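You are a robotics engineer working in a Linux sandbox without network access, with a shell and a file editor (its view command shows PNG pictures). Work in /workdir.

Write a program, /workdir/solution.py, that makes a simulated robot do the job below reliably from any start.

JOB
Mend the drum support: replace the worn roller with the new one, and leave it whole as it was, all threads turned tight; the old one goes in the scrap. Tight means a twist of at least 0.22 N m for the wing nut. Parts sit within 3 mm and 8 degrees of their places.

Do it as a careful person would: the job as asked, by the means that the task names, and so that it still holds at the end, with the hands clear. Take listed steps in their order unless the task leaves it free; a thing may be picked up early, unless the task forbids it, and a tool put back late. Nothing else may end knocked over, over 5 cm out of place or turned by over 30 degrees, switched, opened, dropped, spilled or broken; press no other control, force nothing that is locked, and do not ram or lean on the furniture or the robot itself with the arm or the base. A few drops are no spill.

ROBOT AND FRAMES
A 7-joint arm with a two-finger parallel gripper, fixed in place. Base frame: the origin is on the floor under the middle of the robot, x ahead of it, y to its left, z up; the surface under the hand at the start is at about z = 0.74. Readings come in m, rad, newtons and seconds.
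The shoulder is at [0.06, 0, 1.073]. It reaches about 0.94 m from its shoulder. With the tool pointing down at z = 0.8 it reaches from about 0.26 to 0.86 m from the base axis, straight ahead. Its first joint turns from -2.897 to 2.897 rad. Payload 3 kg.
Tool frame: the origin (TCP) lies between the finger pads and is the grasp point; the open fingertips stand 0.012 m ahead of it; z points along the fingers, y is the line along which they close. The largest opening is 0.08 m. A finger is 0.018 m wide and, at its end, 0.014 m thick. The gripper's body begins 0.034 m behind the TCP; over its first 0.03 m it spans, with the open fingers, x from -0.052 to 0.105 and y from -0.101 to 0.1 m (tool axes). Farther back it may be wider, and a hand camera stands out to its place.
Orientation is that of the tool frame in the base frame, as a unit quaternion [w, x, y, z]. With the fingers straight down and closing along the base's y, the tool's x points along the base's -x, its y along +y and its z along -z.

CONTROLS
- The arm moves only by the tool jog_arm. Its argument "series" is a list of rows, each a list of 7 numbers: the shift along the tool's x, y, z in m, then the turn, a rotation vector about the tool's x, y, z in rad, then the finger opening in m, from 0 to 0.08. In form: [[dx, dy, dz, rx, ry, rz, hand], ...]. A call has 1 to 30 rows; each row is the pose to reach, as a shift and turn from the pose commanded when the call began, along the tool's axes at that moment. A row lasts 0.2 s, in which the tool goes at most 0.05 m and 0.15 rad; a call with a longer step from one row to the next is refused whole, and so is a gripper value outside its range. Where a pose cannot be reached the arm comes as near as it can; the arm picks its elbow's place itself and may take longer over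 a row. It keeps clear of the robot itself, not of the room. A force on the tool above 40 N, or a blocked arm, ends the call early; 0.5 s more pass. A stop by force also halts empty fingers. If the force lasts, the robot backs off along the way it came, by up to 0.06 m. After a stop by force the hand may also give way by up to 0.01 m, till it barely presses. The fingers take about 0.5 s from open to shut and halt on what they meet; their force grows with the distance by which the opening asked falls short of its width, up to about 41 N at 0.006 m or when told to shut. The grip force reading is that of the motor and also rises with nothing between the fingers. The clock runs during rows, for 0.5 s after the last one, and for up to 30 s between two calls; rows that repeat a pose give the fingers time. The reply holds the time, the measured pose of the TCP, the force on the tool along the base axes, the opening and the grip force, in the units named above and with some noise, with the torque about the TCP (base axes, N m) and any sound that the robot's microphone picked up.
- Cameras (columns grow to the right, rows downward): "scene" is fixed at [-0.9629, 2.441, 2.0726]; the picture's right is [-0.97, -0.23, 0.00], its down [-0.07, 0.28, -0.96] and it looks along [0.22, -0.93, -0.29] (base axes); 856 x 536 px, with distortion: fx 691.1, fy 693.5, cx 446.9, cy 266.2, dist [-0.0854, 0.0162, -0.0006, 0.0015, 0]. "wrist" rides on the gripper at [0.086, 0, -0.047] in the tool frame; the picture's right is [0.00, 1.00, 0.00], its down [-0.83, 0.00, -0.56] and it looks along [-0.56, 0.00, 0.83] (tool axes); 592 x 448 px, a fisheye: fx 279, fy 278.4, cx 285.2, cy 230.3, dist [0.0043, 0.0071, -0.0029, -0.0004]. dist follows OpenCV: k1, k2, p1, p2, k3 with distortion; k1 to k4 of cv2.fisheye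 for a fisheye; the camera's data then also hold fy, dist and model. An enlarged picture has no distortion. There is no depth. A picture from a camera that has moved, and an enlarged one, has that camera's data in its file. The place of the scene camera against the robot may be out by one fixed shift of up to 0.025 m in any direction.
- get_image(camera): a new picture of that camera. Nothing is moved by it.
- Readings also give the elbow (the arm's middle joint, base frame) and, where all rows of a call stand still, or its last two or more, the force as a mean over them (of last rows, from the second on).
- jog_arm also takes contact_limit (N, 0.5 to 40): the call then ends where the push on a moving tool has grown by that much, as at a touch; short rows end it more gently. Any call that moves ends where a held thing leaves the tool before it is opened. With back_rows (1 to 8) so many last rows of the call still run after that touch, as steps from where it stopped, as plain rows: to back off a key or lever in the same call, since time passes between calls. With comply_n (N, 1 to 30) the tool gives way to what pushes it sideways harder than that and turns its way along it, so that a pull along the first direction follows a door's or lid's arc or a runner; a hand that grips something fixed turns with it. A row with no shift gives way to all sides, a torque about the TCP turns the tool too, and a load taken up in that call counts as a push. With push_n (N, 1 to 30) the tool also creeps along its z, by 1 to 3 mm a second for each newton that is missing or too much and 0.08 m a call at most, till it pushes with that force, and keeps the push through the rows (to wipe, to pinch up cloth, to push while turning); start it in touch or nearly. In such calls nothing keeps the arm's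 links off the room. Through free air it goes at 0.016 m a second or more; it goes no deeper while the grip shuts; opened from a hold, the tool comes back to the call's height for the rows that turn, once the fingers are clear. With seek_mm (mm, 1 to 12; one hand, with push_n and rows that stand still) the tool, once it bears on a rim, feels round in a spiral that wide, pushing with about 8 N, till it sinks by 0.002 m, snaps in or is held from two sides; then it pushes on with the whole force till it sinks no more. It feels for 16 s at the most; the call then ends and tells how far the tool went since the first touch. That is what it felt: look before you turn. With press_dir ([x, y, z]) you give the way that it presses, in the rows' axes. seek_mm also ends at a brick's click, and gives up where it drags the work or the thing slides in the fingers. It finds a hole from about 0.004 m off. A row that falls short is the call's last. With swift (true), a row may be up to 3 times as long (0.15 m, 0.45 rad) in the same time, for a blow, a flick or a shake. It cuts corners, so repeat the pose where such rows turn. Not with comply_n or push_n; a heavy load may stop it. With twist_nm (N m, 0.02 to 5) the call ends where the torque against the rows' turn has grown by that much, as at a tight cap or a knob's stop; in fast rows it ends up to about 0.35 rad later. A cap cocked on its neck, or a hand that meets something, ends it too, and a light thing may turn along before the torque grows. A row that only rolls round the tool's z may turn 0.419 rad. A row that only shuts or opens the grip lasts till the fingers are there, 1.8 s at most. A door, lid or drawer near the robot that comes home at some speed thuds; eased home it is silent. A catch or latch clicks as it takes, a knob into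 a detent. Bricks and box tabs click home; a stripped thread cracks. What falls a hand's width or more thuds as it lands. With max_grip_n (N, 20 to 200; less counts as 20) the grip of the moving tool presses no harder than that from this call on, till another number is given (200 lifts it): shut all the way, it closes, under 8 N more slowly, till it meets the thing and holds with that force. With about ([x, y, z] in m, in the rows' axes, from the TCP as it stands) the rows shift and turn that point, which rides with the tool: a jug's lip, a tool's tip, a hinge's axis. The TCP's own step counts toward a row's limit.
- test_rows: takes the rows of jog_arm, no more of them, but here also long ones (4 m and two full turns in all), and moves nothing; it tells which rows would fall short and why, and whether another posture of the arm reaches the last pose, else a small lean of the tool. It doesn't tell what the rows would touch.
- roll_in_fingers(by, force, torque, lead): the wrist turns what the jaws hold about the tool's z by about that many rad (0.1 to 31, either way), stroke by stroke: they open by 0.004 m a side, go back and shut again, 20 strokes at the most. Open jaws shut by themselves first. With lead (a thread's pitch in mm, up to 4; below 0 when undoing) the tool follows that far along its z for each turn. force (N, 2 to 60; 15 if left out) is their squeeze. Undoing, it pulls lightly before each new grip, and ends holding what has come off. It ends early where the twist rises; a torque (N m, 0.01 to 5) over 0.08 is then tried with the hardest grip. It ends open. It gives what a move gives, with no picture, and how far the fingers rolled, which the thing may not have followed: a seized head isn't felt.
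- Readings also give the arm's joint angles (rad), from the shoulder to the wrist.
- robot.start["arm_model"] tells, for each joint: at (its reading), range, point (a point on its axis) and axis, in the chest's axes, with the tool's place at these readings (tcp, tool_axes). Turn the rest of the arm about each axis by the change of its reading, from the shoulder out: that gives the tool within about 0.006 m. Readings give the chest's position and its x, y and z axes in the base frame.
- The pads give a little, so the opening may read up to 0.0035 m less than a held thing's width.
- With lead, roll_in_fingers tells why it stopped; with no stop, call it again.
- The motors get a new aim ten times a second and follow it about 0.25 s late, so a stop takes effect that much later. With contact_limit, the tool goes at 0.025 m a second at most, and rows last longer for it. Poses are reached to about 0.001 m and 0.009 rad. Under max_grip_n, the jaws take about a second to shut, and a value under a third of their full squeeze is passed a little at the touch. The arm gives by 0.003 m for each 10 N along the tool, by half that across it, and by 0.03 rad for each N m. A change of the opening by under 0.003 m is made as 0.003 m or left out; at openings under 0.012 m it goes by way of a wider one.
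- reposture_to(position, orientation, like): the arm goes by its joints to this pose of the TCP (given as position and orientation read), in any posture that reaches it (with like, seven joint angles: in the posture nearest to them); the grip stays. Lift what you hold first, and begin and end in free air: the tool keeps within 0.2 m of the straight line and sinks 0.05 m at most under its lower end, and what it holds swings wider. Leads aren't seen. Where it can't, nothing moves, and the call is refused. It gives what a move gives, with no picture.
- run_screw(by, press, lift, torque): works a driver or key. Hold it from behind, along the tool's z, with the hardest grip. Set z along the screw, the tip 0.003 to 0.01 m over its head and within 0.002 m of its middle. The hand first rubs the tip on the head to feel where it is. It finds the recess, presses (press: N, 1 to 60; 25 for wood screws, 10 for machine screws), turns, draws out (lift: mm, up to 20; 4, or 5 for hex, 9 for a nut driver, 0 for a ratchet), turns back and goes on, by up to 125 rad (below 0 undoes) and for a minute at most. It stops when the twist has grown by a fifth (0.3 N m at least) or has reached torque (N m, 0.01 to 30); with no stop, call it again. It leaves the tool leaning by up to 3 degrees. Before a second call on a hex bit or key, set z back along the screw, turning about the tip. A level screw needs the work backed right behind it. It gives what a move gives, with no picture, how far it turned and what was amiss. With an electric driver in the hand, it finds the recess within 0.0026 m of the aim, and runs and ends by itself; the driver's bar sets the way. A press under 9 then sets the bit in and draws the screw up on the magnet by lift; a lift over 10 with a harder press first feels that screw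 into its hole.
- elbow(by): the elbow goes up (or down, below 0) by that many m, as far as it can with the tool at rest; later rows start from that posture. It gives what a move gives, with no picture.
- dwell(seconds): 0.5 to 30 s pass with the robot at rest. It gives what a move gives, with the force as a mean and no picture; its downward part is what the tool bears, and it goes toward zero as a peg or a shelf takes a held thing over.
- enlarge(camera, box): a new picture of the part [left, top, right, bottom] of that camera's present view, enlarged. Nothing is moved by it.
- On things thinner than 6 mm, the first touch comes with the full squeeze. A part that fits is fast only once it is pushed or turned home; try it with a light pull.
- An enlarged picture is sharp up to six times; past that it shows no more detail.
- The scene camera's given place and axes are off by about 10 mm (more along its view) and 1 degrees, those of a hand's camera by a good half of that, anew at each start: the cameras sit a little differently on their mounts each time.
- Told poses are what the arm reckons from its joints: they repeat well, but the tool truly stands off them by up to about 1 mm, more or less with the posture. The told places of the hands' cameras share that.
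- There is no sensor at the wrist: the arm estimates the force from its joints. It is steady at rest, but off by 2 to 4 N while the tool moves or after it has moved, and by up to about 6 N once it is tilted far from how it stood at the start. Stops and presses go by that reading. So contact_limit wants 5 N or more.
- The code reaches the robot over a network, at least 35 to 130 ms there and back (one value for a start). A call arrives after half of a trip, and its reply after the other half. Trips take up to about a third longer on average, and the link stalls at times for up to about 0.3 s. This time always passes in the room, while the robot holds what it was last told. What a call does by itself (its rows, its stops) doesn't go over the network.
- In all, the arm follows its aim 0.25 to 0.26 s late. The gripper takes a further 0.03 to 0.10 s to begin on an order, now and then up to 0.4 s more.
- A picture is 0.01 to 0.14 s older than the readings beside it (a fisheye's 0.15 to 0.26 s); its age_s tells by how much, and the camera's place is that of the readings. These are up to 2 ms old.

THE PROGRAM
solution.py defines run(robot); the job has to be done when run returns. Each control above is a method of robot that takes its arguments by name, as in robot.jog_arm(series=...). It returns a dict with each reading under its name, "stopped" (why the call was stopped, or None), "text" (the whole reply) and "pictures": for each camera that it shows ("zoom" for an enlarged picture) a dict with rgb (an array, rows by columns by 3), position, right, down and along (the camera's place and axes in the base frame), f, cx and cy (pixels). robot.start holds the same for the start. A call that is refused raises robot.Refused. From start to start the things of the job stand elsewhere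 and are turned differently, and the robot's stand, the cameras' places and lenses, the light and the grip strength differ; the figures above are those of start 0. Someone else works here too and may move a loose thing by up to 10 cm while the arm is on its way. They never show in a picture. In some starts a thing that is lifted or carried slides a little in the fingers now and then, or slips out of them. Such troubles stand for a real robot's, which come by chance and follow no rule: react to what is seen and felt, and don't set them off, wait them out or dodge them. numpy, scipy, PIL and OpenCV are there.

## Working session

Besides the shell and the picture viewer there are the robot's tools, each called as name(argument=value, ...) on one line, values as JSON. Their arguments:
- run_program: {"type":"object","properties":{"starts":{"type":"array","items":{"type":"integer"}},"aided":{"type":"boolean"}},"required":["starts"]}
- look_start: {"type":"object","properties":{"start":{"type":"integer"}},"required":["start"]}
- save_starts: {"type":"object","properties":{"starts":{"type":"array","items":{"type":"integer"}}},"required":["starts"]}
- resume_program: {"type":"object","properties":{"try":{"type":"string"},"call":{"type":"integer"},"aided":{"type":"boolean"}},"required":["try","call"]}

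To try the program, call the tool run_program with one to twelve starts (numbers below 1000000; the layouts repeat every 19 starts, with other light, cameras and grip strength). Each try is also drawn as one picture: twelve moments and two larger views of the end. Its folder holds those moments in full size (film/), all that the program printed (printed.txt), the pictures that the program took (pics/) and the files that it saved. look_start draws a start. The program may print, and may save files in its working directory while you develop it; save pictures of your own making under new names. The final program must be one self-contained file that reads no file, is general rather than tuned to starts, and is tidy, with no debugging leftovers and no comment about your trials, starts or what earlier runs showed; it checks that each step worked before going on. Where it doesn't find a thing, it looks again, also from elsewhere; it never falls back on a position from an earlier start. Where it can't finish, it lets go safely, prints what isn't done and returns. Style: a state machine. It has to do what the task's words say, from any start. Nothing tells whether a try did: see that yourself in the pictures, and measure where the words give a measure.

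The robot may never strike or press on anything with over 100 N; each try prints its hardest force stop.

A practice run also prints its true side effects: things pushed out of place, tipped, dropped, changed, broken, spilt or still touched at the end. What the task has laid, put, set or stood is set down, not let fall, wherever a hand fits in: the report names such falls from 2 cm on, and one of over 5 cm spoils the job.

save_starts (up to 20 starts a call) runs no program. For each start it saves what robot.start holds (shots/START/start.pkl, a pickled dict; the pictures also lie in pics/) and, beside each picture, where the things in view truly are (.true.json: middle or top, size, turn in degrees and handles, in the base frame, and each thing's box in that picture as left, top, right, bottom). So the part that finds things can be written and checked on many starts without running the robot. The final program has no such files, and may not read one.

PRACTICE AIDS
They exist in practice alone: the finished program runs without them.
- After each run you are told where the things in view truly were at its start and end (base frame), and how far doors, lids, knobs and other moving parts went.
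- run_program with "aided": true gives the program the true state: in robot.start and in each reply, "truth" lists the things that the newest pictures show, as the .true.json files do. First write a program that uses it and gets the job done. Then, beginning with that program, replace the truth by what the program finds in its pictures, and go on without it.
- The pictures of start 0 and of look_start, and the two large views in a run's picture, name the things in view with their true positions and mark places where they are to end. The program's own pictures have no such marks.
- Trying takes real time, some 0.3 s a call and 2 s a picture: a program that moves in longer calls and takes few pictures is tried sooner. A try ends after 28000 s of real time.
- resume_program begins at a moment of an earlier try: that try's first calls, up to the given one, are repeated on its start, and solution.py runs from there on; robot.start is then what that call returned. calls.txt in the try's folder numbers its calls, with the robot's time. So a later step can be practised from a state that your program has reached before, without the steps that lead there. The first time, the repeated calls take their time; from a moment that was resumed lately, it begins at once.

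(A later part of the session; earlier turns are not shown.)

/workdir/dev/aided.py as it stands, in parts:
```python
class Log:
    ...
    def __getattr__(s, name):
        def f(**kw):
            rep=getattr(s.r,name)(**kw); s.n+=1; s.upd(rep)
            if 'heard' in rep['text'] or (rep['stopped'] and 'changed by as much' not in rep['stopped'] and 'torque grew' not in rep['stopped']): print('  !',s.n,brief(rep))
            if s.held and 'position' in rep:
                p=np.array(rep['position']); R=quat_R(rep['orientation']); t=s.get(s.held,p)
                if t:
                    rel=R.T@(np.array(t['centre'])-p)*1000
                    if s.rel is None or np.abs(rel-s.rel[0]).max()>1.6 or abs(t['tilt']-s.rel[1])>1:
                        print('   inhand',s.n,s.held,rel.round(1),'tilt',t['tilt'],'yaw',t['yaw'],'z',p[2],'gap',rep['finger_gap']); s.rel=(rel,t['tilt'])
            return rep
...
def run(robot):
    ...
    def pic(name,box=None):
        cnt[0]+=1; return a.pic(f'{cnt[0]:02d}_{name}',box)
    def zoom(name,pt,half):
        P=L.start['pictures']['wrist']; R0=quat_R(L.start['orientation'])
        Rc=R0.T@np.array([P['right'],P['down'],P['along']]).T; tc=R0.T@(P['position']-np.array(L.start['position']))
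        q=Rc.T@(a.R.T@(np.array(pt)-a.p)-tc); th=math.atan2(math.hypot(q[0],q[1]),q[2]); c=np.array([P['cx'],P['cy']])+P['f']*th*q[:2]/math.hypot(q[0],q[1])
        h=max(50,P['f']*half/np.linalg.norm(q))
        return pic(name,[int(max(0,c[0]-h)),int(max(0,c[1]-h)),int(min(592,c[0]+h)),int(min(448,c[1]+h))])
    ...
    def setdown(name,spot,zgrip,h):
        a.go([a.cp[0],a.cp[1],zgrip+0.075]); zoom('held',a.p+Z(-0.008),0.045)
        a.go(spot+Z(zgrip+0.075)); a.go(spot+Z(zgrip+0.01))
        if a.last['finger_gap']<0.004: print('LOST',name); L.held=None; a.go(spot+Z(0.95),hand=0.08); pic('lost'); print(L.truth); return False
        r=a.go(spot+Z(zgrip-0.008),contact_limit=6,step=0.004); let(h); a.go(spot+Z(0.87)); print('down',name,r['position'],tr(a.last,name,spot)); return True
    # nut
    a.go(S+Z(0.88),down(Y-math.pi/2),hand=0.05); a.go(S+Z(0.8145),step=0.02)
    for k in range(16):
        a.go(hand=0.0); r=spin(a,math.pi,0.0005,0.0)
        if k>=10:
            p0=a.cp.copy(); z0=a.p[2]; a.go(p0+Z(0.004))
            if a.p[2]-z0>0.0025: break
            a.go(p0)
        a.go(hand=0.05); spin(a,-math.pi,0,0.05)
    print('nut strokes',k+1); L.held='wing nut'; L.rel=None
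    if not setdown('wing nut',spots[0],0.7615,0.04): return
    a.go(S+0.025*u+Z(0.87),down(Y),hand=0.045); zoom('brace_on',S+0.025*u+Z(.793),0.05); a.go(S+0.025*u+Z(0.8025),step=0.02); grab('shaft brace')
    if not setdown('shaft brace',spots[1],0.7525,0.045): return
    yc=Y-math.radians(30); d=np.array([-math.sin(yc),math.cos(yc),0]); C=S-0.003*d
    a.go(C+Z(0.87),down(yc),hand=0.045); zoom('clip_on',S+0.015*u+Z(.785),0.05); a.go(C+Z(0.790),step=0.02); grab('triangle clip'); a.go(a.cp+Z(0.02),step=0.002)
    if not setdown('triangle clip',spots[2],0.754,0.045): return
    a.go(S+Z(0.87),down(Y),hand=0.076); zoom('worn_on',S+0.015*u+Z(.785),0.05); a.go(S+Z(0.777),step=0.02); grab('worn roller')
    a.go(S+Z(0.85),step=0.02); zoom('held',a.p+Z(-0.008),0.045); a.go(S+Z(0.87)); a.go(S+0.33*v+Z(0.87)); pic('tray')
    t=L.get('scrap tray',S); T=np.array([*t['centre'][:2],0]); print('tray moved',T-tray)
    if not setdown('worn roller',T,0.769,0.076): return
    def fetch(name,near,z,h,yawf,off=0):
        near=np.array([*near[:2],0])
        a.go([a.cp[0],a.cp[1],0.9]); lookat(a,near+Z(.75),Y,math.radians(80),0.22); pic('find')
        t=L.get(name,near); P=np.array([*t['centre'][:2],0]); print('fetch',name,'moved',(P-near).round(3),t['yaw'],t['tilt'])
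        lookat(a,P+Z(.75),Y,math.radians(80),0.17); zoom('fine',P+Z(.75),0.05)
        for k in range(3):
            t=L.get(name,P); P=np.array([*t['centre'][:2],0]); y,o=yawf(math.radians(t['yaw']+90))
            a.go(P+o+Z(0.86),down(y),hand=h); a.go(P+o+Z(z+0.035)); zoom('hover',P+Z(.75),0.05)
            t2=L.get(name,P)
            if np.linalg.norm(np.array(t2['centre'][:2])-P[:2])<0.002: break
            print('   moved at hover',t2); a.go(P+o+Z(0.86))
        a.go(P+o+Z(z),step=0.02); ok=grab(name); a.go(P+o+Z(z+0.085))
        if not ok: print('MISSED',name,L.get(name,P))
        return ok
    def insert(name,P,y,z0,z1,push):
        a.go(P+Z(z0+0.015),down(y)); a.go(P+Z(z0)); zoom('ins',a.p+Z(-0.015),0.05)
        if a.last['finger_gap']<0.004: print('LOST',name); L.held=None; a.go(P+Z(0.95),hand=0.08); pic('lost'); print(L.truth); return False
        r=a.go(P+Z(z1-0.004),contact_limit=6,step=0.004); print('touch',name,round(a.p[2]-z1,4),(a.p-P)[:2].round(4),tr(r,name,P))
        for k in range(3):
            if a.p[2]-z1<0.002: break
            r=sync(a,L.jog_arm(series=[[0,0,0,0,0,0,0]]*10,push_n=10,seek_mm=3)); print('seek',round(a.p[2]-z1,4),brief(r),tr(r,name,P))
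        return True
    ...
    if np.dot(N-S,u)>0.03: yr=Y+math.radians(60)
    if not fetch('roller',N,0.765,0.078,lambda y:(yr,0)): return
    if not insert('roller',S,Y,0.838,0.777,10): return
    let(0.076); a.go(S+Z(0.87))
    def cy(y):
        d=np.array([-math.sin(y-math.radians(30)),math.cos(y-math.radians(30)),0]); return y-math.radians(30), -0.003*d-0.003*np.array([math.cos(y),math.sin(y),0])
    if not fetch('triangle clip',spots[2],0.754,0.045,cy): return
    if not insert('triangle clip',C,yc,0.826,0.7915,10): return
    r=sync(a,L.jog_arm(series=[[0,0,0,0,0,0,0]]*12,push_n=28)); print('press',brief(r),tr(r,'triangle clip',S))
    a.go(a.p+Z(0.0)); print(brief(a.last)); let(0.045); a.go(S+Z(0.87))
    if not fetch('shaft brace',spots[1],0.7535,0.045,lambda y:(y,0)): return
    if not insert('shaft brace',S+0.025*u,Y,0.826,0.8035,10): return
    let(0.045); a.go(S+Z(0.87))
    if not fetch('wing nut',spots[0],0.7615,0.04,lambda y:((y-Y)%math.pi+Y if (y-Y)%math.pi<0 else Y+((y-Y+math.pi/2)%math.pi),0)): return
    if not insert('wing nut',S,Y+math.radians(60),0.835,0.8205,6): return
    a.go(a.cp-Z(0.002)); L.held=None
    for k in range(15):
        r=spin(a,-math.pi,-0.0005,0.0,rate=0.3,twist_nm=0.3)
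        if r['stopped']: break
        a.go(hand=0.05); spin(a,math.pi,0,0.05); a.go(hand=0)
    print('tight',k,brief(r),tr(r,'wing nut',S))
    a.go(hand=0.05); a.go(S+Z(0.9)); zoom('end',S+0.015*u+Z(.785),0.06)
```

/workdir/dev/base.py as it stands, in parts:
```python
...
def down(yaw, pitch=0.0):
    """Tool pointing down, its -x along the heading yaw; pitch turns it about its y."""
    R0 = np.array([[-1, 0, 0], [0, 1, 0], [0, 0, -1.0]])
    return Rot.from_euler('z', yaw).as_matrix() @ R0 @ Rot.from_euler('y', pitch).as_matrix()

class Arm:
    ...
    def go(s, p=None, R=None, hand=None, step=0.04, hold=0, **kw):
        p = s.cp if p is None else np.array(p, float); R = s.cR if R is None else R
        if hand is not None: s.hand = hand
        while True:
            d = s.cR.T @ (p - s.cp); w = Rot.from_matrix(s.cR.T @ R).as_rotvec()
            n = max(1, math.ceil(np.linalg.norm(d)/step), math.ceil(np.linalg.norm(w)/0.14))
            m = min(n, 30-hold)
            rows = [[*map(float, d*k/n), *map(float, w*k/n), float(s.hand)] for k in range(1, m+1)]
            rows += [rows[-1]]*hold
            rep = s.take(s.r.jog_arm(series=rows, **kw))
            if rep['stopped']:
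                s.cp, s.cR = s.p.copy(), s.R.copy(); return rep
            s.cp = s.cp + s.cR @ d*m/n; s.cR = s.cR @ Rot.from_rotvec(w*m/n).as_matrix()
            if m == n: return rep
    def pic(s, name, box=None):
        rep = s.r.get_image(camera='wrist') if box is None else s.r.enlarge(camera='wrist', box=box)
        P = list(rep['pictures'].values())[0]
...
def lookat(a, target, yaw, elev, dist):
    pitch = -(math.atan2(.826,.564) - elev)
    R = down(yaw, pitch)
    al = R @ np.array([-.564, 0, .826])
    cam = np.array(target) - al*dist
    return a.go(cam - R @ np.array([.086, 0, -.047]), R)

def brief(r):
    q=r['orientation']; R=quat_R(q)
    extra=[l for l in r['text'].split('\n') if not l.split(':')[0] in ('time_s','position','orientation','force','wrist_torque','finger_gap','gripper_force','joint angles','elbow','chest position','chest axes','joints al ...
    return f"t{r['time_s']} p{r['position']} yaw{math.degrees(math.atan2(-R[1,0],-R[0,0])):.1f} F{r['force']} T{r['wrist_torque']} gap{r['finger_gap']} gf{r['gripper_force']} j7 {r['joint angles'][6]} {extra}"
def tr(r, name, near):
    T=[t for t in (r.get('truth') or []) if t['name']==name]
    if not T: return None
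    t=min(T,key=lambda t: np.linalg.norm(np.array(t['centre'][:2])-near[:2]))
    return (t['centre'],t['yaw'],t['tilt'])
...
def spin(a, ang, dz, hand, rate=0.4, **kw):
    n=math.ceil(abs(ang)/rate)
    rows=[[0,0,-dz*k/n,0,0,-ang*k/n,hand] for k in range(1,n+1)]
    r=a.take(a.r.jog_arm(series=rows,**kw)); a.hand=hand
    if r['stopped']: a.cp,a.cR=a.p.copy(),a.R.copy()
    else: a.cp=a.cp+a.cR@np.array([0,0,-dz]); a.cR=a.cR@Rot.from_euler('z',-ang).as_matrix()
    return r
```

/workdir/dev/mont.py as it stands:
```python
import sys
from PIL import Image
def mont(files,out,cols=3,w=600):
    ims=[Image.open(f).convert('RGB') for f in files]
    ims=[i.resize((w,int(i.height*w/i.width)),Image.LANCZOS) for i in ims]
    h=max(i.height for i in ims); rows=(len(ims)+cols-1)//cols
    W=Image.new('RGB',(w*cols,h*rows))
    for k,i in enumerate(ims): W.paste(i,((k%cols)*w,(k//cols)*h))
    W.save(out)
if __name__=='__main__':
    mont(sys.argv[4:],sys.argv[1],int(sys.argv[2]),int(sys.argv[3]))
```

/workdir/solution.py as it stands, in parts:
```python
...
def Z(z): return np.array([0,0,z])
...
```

```bash
cd /workdir/runs; cut -c1-260 009_start6/printed.txt | head -22; head -20 009_start3/calls.txt | tr '\n' ';'; ls 009_start3/film; python3 ../dev/mont.py ../pics/m.png 3 560 009_start3/film/0[3-5]* 009_start3/0[78]*.png 009_start1/*lost.png
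```

```text
nut strokes 12
   inhand 65 wing nut [ 0.6 -0.3  8.7] tilt 0 yaw -90.0 z 0.8357 gap 0.0113
down wing nut [0.5296, -0.0293, 0.7612] ([0.53, -0.03, 0.752], -90.0, 0)
   inhand 76 shaft brace [ 0.1 -0.4  7.8] tilt 0 yaw -90.0 z 0.8278 gap 0.0255
down shaft brace [0.53, 0.0601, 0.7526] ([0.53, 0.06, 0.745], -90.0, 0)
  ! 87 t126.3 p[0.659, -0.0331, 0.81] yaw-29.9 F[-0.2, -0.9, -0.6] T[0.11, 0.12, -0.17] gap0.0308 gf28.3 j7 0.468 ['heard: pop']
   inhand 87 triangle clip [-1.6  3.3  9. ] tilt 0 yaw -90.0 z 0.81 gap 0.0308
down triangle clip [0.53, 0.1493, 0.753] ([0.533, 0.151, 0.744], -90.0, 0)
   inhand 99 worn roller [-0.8 -0.5 13.4] tilt 0 yaw -90.0 z 0.8494 gap 0.057
tray moved [ 0.     0.    -0.754]
down worn roller [0.6594, 0.3304, 0.7691] ([0.66, 0.33, 0.756], -90.0, 0)
fetch roller moved [0. 0. 0.] -90.0 0
   inhand 121 roller [-0.7 -1.1 13.2] tilt 0 yaw -90.0 z 0.8502 gap 0.057
touch roller 0.0357 [-0.0002 -0.0001] ([0.66, -0.031, 0.8], -90.0, 0)
  ! 126 t172.3 p[0.6588, -0.0298, 0.7765] yaw-0.1 F[0.2, -0.8, 1.2] T[0.07, 0.34, 0.26] gap0.057 gf28.0 j7 -0.063 ['mean force: [-0.86, -0.04, 3.97]', 'the tool went since the first touch: [-0.001, 0.0002, -0.036]', 'stopped in row 10: it sank and bears again,
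seek -0.0005 t172.3 p[0.6588, -0.0298, 0.7765] yaw-0.1 F[0.2, -0.8, 1.2] T[0.07, 0.34, 0.26] gap0.057 gf28.0 j7 -0.063 ['mean force: [-0.86, -0.04, 3.97]', 'the tool went since the first touch: [-0.001, 0.0002, -0.036]', 'stopped in row 10: it sank and bears a
fetch triangle clip moved [0.003 0.001 0.   ] -90.0 0
   inhand 139 triangle clip [-3.2  3.2  9.6] tilt 0 yaw -90.0 z 0.8386 gap 0.0306
touch triangle clip 0.0106 [0.0003 0.0004] ([0.663, -0.031, 0.793], -90.0, 1)
  ! 144 t192.4 p[0.6587, -0.0318, 0.7909] yaw-29.9 F[0.9, -1.0, 0.8] T[0.06, 0.21, 0.21] gap0.0306 gf28.3 j7 0.422 ['mean force: [-0.41, -0.23, 5.43]', 'the tool went since the first touch: [-0.0003, 0.0002, -0.0113]', 'stopped in row 10: it sank and bears aga
seek -0.0006 t192.4 p[0.6587, -0.0318, 0.7909] yaw-29.9 F[0.9, -1.0, 0.8] T[0.06, 0.21, 0.21] gap0.0306 gf28.3 j7 0.422 ['mean force: [-0.41, -0.23, 5.43]', 'the tool went since the first touch: [-0.0003, 0.0002, -0.0113]', 'stopped in row 10: it sank and bear
  ! 145 t195.4 p[0.6583, -0.0314, 0.7898] yaw-29.8 F[-10.2, 0.6, 28.0] T[-0.03, 0.46, 0.2] gap0.0306 gf27.8 j7 0.422 ['mean force: [-9.35, 0.42, 25.29]', 'heard: snap']
1 1.4 s jog_arm;2 1.4 s get_image;3 3.8 s jog_arm;4 3.8 s get_image;5 3.9 s enlarge;6 5.2 s jog_arm;7 5.3 s enlarge;8 8.2 s jog_arm;9 8.2 s enlarge;10 11.2 s jog_arm;11 11.2 s enlarge;12 14.0 s jog_arm;13 14.0 s enlarge;14 19.0 s jog_arm;15 20.3 s jog_arm;16 21.5 s jog_arm;17 23.6 s jog_arm;18 24.8 s jog_arm;19 26.9 s jog_arm;20 28.1 s jog_arm;00_0s.png
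01_5s.png
02_19s.png
03_25s.png
04_37s.png
05_43s.png
06_56s.png
07_62s.png
08_75s.png
09_82s.png
10_94s.png
11_96s.png
```

View /workdir/pics/m.png

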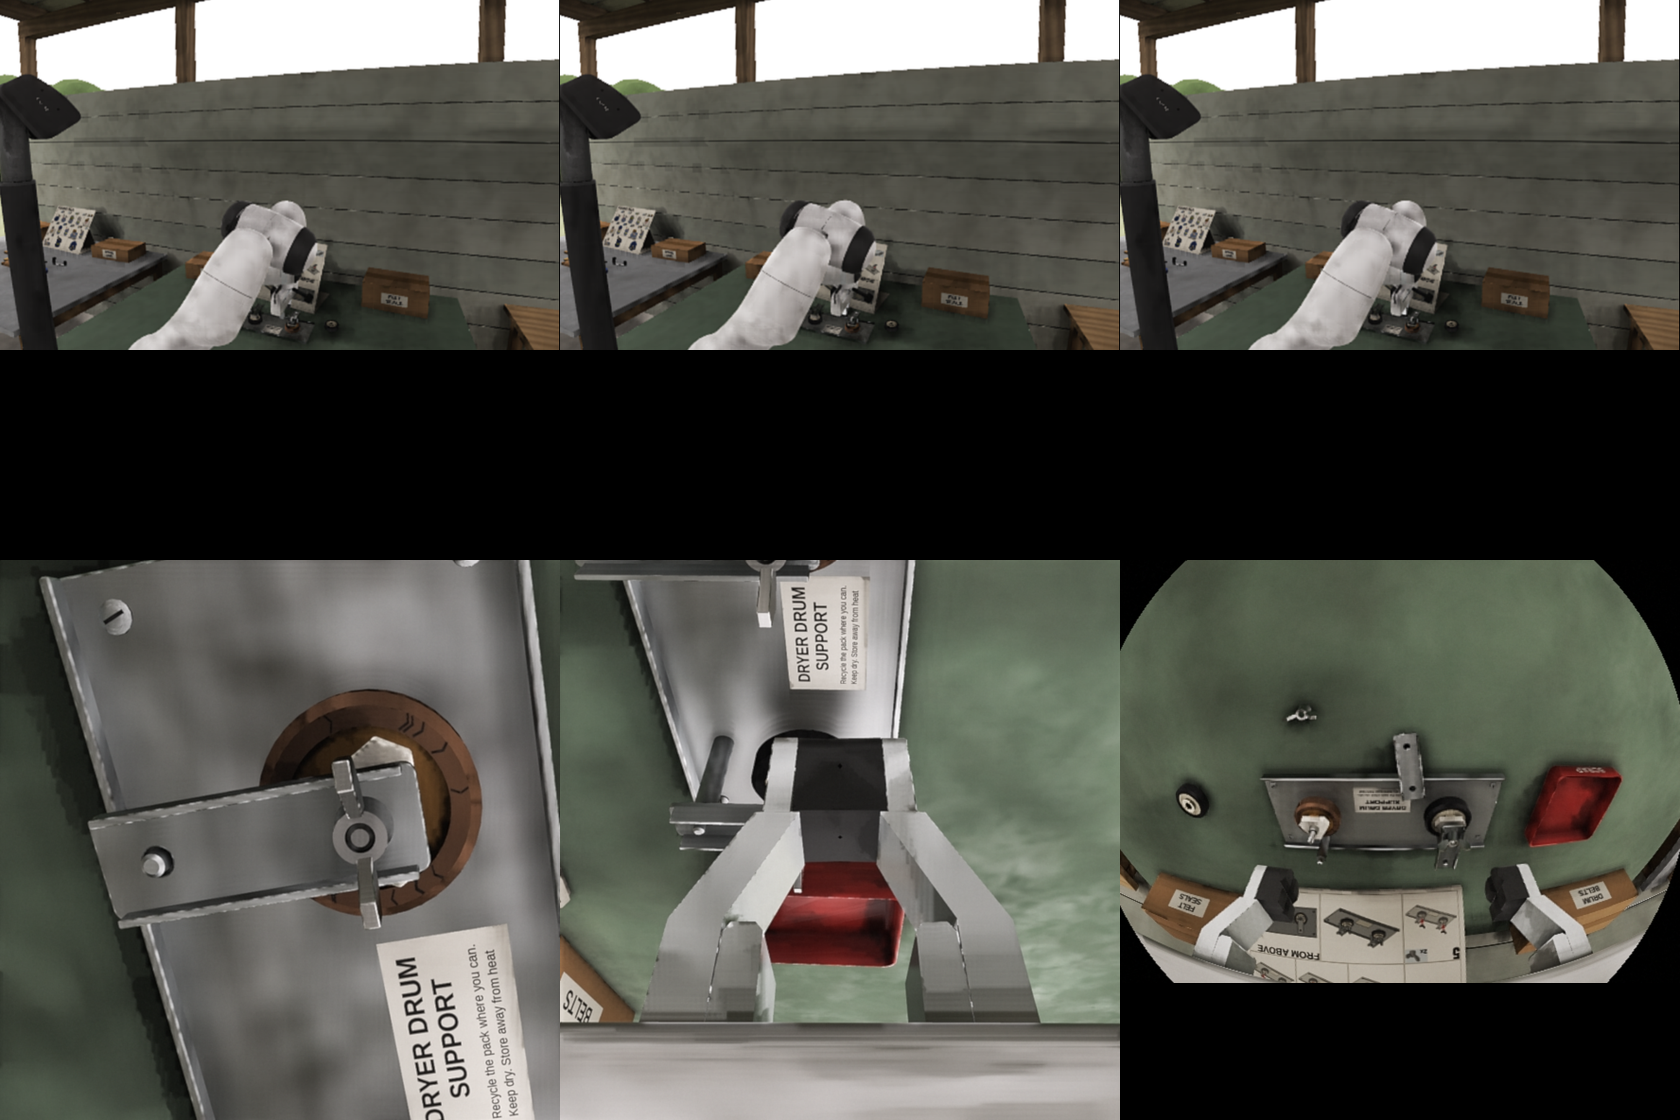

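```bash
cd /workdir; python3 -c "
import pickle,glob,numpy as np
for f in sorted(glob.glob('runs/009_start3/0*.pkl')):
    P=pickle.load(open(f,'rb')); print(f[-12:],P['tcp'])
"; cat dev/base.py > solution.py; cat >> solution.py <<'EOF'
def run(robot):
    a=Arm(robot); H=math.radians(22)
    S=np.array([0.523,0.481,0]); Y=math.radians(45); u=np.array([math.cos(Y),math.sin(Y),0]); v=np.array([-u[1],u[0],0]); Z=lambda z:np.array([0,0,z])
    r=a.go([0.55*math.cos(H),0.55*math.sin(H),1.08],down(H,-0.3)); print(brief(r),a.cp.round(4))
    for k in range(2):
        q=robot.enlarge(camera='scene',box=[330,180,630,480]); cv2.imwrite(f'hand{k}.png',q['pictures']['zoom']['rgb'][...,::-1])
        if k==0: a.go([0.55*math.cos(H),0.55*math.sin(H),1.08],down(H+math.pi/2,0))
    a.go([0.55*math.cos(H),0.55*math.sin(H),1.08],down(H,-0.3))
    r=lookat(a,S+0.08*v-0.03*u+Z(.76),Y,math.radians(80),0.33); print(brief(r),a.cp.round(4))
    for k,(dy,el) in enumerate([(0,85),(-80,70),(0,50),(80,70)]):
        r=lookat(a,S+0.015*u+Z(.79),Y+math.radians(dy),math.radians(el),0.18); print(brief(r),a.cp.round(4),r['joint angles'])
EOF
```

```text
/01_over.pkl [0.5096 0.2067 1.0798]
3/02_mid.pkl [0.4469 0.5174 1.0064]
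/03_midz.pkl [0.4469 0.5174 1.0064]
/04_cal0.pkl [0.5272 0.5156 0.9176]
/05_cal1.pkl [0.5099 0.4837 0.9238]
/06_cal2.pkl [0.4842 0.4714 0.9199]
/07_cal3.pkl [0.4964 0.4981 0.9232]
/08_held.pkl [0.4919 0.4803 0.8669]
/09_lost.pkl [0.3986 0.386  0.9777]
```

run_program(starts=[3], aided=true)

```text
start 3: the program ran to its end; ended at 20 s after 10 calls; force stops 0; side effects: none; picture: runs/010_start3/film.png
truly, at the start (base frame, m): roller middle [0.41, 0.594, 0.764], turned -45.0 degrees; shaft brace middle [0.428, 0.612, 0.795], turned -45.0 degrees; roller middle [0.675, 0.437, 0.752], turned -168.0 degrees; shaft brace middle [0.541, 0.499, 0.795], turned -45.0 degrees; triangle clip middle [0.412, 0.596, 0.78], turned -45.0 degrees; wing nut middle [0.41, 0.594, 0.805], turned -45.0 degrees; triangle clip middle [0.525, 0.483, 0.78], turned -45.0 degrees; wing nut middle [0.523, 0.481, 0.805], turned -45.0 degrees; worn roller middle [0.523, 0.481, 0.764], turned -45.0 degrees; scrap top [0.269, 0.735, 0.744], turned -45.0 degrees
truly, at the end (base frame, m): roller middle [0.41, 0.594, 0.764], turned -45.0 degrees; shaft brace middle [0.428, 0.612, 0.795], turned -45.0 degrees; roller middle [0.675, 0.437, 0.752], turned -168.0 degrees; shaft brace middle [0.541, 0.499, 0.795], turned -45.0 degrees; triangle clip middle [0.412, 0.596, 0.78], turned -45.0 degrees; wing nut middle [0.41, 0.594, 0.805], turned -45.0 degrees; triangle clip middle [0.525, 0.483, 0.78], turned -45.0 degrees; wing nut middle [0.523, 0.481, 0.805], turned -45.0 degrees; worn roller middle [0.523, 0.481, 0.764], turned -45.0 degrees; scrap top [0.269, 0.735, 0.744], turned -45.0 degrees; leaflet middle [0.614, 0.78, 0.873], turned -54.0 degrees; scrap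 tray middle [0.269, 0.735, 0.754], turned -45.0 degrees
t1.4 p[0.5096, 0.2067, 1.0798] yaw22.0 F[0.6, -0.2, 1.2] T[0.2, 0.12, 0.0] gap0.08 gf0.0 j7 0.058 [] [0.51  0.206 1.08 ]
t9.7 p[0.4464, 0.5173, 1.0075] yaw45.1 F[-0.2, 0.1, 0.1] T[0.03, -0.13, -0.04] gap0.08 gf0.1 j7 0.201 [] [0.4464 0.5176 1.0068]
t11.3 p[0.5273, 0.5149, 0.9176] yaw45.0 F[0.3, 0.3, 1.6] T[0.05, -0.05, 0.01] gap0.08 gf0.1 j7 0.089 ['out of reach, approached as far as the arm can: row 4 (row 4: the arm is stretched; short by 0.012 m and 0.0 rad)'] [0.5593 0.5173 0.8863] [0.757, 1.161, 0.204, 0.588, -0.148, 1.892, 0.089]
t14.1 p[0.5093, 0.4835, 0.9236] yaw-35.0 F[1.5, -0.5, 0.6] T[0.12, 0.22, 0.06] gap0.08 gf0.1 j7 1.189 [] [0.5419 0.4858 0.8924] [0.785, 0.513, -0.017, 1.738, 0.318, 0.937, 1.189]
t16.8 p[0.4834, 0.472, 0.9204] yaw45.0 F[0.7, 0.8, -0.1] T[0.08, -0.02, -0.04] gap0.08 gf0.2 j7 0.11 [] [0.5156 0.4736 0.8896] [0.728, 0.389, 0.117, 1.99, -0.082, 0.642, 0.11]
t19.6 p[0.4959, 0.4977, 0.9231] yaw124.8 F[-0.2, -1.3, 1.5] T[0.29, -0.14, 0.09] gap0.08 gf0.0 j7 -1.026 [] [0.5278 0.4999 0.8924] [0.71, 0.543, 0.225, 1.7, -0.426, 1.004, -1.026]
```

```bash
cd /workdir; python3 dev/mont.py pics/m.png 2 560 runs/010_start3/hand?.png; python3 -c "
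import pickle,json,numpy as np
from scipy.spatial.transform import Rotation as Rot
for s in range(19):
    d=pickle.load(open(f'shots/{s}/start.pkl','rb')); P=d['pictures']['wrist']; q=d['orientation']; R=Rot.from_quat([*q[1:],q[0]]).as_matrix()
    T=[t for c in ['scene','wrist'] for t in json.load(open(f'shots/{s}/pics/000_{c}.true.json'))['things']]
    w=[t for t in T if t['name']=='worn roller'][0]; Y=np.radians(w['yaw']+90); u=np.array([np.cos(Y),np.sin(Y)]); v=np.array([-u[1],u[0]]); S=np.array(w['centre'][:2])
    n=[t for t in T if t['name']=='roller' and t['centre'][2]<.76][0]; N=np.array(n['centre'][:2])-S
    print(s,(R.T@(P['position']-d['position'])).round(3),(R.T@P['along']).round(2),P['f'],P['rgb'].shape[:2],'r',np.hypot(*S).round(3),'new uv',(N@u).round(3),(N@v).round(3),'r',np.hypot(*n['centre'][:2]).round(3))
"
```

```text
0 [ 0.087 -0.    -0.047] [-0.56 -0.    0.83] 279.0 (448, 592) r 0.665 new uv -0.135 -0.018 r 0.534
1 [ 0.087 -0.    -0.047] [-0.56  0.    0.83] 279.0 (448, 592) r 0.673 new uv -0.009 -0.209 r 0.734
2 [ 0.087 -0.    -0.047] [-0.56  0.    0.83] 279.0 (448, 592) r 0.611 new uv 0.103 -0.137 r 0.732
3 [ 0.087 -0.    -0.047] [-0.56  0.    0.83] 279.0 (448, 592) r 0.711 new uv 0.076 -0.139 r 0.804
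4 [ 0.086 -0.    -0.048] [-0.56 -0.    0.83] 279.0 (448, 592) r 0.624 new uv 0.12 0.02 r 0.738
5 [ 0.087 -0.001 -0.047] [-0.56 -0.    0.83] 279.0 (448, 592) r 0.624 new uv -0.071 -0.182 r 0.623
6 [ 0.087 -0.    -0.047] [-0.56  0.    0.83] 279.0 (448, 592) r 0.661 new uv -0.166 -0.132 r 0.52
7 [ 0.087 -0.    -0.047] [-0.56  0.    0.83] 279.0 (448, 592) r 0.661 new uv 0.08 -0.163 r 0.765
8 [ 0.087 -0.    -0.047] [-0.56  0.    0.83] 279.0 (448, 592) r 0.771 new uv -0.159 -0.032 r 0.622
9 [ 0.087  0.    -0.046] [-0.56  0.    0.83] 279.0 (448, 592) r 0.722 new uv -0.074 -0.154 r 0.697
10 [ 0.087 -0.    -0.048] [-0.56 -0.    0.83] 279.0 (448, 592) r 0.684 new uv -0.193 -0.025 r 0.51
11 [ 0.087 -0.001 -0.047] [-0.56  0.    0.83] 279.0 (448, 592) r 0.71 new uv 0.006 -0.14 r 0.726
12 [ 0.086 -0.    -0.047] [-0.56  0.    0.83] 279.0 (448, 592) r 0.715 new uv -0.103 0.095 r 0.608
13 [ 0.087 -0.001 -0.047] [-0.56 -0.    0.83] 279.0 (448, 592) r 0.814 new uv -0.02 -0.15 r 0.823
14 [ 0.087 -0.    -0.047] [-0.56  0.    0.83] 279.0 (448, 592) r 0.77 new uv -0.181 0.18 r 0.581
15 [ 0.087 -0.    -0.047] [-0.56 -0.    0.83] 279.0 (448, 592) r 0.821 new uv -0.167 0.072 r 0.646
16 [ 0.087 -0.    -0.047] [-0.56 -0.    0.83] 279.0 (448, 592) r 0.732 new uv -0.146 -0.127 r 0.642
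17 [ 0.087 -0.    -0.047] [-0.56 -0.    0.83] 279.0 (448, 592) r 0.661 new uv -0.124 -0.055 r 0.543
18 [ 0.087 -0.001 -0.047] [-0.56  0.    0.83] 279.0 (448, 592) r 0.77 new uv -0.168 0.006 r 0.604
```

View /workdir/pics/m.png

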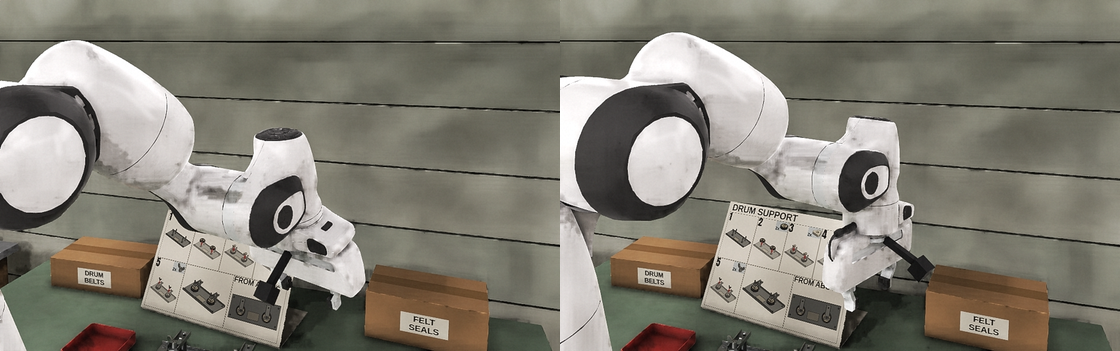

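```bash
cd /workdir; python3 - <<'EOF'
b=open('dev/base.py').read()
b=b.replace("""            if rep['stopped']:
                s.cp, s.cR = s.p.copy(), s.R.copy(); return rep""","""            if rep['stopped'] or 'out of reach' in rep['text']:
                if 'out of reach' in rep['text']: print('REACH',p.round(3))
                s.cp, s.cR = s.p.copy(), s.R.copy(); return rep""")
b=b.replace("""            if m == n: return rep""","""            if m == n:
                if np.linalg.norm(d)>0.02 and np.linalg.norm(s.p-s.cp)<0.003: s.cp=s.cp+0.4*(s.p-s.cp)
                return rep""")
b+='''
def over(a, target, yaw, height, back=0.03):
    """tool vertical, camera `back` before the target, `height` above it"""
    R=down(yaw); cam=np.array(target)+[0,0,height]+back*R[:,0]
    p=cam-R@np.array([.086,0,-.047]); r=np.hypot(*p[:2])
    if r>0.83: p[:2]*=0.83/r
    return a.go(p,R)
'''
open('dev/base.py','w').write(b)
s=open('dev/aided.py').read()
s=s.replace("lookat(a,S+0.08*v-0.03*u+Z(.76),Y,math.radians(80),0.33)","over(a,S+0.08*v-0.03*u+Z(.76),Y,0.30,0.10)")
s=s.replace("""    for k,(dy,el) in enumerate([(0,85),(-80,70),(0,50),(80,70)]):
        lookat(a,S+0.015*u+Z(.79),Y+math.radians(dy),math.radians(el),0.18); zoom(f'cal{k}',S+0.015*u+Z(.79),0.06)""",
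"""    for k,(dy,h,b) in enumerate([(0,0.17,0.07),(90,0.15,0.02),(90,0.11,0.13),(0,0.11,0.13),(-90,0.15,0.02),(-90,0.11,0.10)]):
        over(a,S+0.015*u+Z(.79),Y+math.radians(dy),h,b); zoom(f'cal{k}',S+0.015*u+Z(.79),0.06)
    pic('fingers',[110,230,460,448])""")
s=s.replace("lookat(a,near+Z(.75),Y,math.radians(80),0.22)","over(a,near+Z(.75),Y,0.22,0.05)").replace("lookat(a,P+Z(.75),Y,math.radians(80),0.17)","over(a,P+Z(.75),Y,0.17,0.02)")
s=s.replace("a.go(P+o+Z(z),step=0.02); ok","a.go(P+o+Z(z),step=0.005); ok")
s=s.replace("print(L.truth)","print([(t['centre'],t['yaw'],t['tilt']) for t in L.truth if t['name']==name], 'S',S)")
s=s.replace("if 'heard' in rep['text'] or (rep['stopped'] and 'changed by as much' not in rep['stopped'] and 'torque grew' not in rep['stopped']): print('  !',s.n,brief(rep))",
 "if rep['stopped'] and not any(k in rep['stopped'] for k in('changed by as much','torque grew','it sank')): print('  !',s.n,rep['time_s'],rep['position'],rep['stopped'][:60])")
s=s.replace("""                        print('   inhand',s.n,s.held,rel.round(1),'tilt',t['tilt'],'yaw',t['yaw'],'z',p[2],'gap',rep['finger_gap']); s.rel""","""                        if s.rel is not None and rep['finger_gap']>0.004: print('   slid',s.n,s.held,(rel-s.rel[0]).round(1),'tilt',t['tilt'],'z',p[2])
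                        s.rel""")
s=s.replace("; print('down',name,r['position'],tr(a.last,name,spot))","")
s=s.replace("print('nut strokes',k+1)","print('nut strokes',k+1,'grip',r['gripper_force'])")
s=s.replace("; print('tray moved',T-tray)","\n    if np.linalg.norm((T-tray)[:2])>0.005: print('tray moved',T-tray)")
s=s.replace("; print('fetch',name,'moved',(P-near).round(3),t['yaw'],t['tilt'])","\n        if np.linalg.norm(P-near)>0.006: print('fetch',name,'moved',(P-near).round(3),t['yaw'],t['tilt'])")
s=s.replace("print('touch',name,round(a.p[2]-z1,4),(a.p-P)[:2].round(4),tr(r,name,P))","print('touch',name,round(a.p[2]-z1,4),end=' ')")
s=s.replace("print('seek',round(a.p[2]-z1,4),brief(r),tr(r,name,P))","print('seek',round(a.p[2]-z1,4),end=' ')")
s=s.replace("print('press',brief(r),tr(r,'triangle clip',S))","print('press','snap' in r['text'],end=' ')").replace("a.go(a.p+Z(0.0)); print(brief(a.last)); ","a.go(a.p+Z(0.001)); ")
s=s.replace("""    for k in range(15):
        r=spin(a,-math.pi,-0.0005,0.0,rate=0.3,twist_nm=0.3)
        if r['stopped']: break
        a.go(hand=0.05); spin(a,math.pi,0,0.05); a.go(hand=0)
    print('tight',k,brief(r),tr(r,'wing nut',S))""","""    y0=tr(a.last,'wing nut',S)
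    for k in range(14):
        left=math.pi; R0=a.cR.copy(); done=False
        while left>0.05:
            r=spin(a,-left,-0.0005*left/math.pi,0.0,rate=0.2,twist_nm=0.45)
            if not r['stopped']: break
            left=math.pi-np.linalg.norm(Rot.from_matrix(R0.T@a.R).as_rotvec())
            if tr(r,'wing nut',S)[0][2]<0.8055 and k>=10: done=True; break
            print('falsestop',k,end=' ')
        if done: break
        a.go(hand=0.05); spin(a,math.pi,0,0.05); a.go([S[0],S[1],0.8205-0.0005*(k+1)],R0); a.go(hand=0)
    print('\\ntight',k,y0[1],tr(r,'wing nut',S),end=' ')
    for j in range(6):
        r=spin(a,-0.07,0,0.0); print(r['wrist_torque'][2],tr(r,'wing nut',S)[1],end='; ')""")
open('dev/aided.py','w').write(s)
EOF
cat dev/base.py dev/aided.py > solution.py
```

```text
(no output)
```

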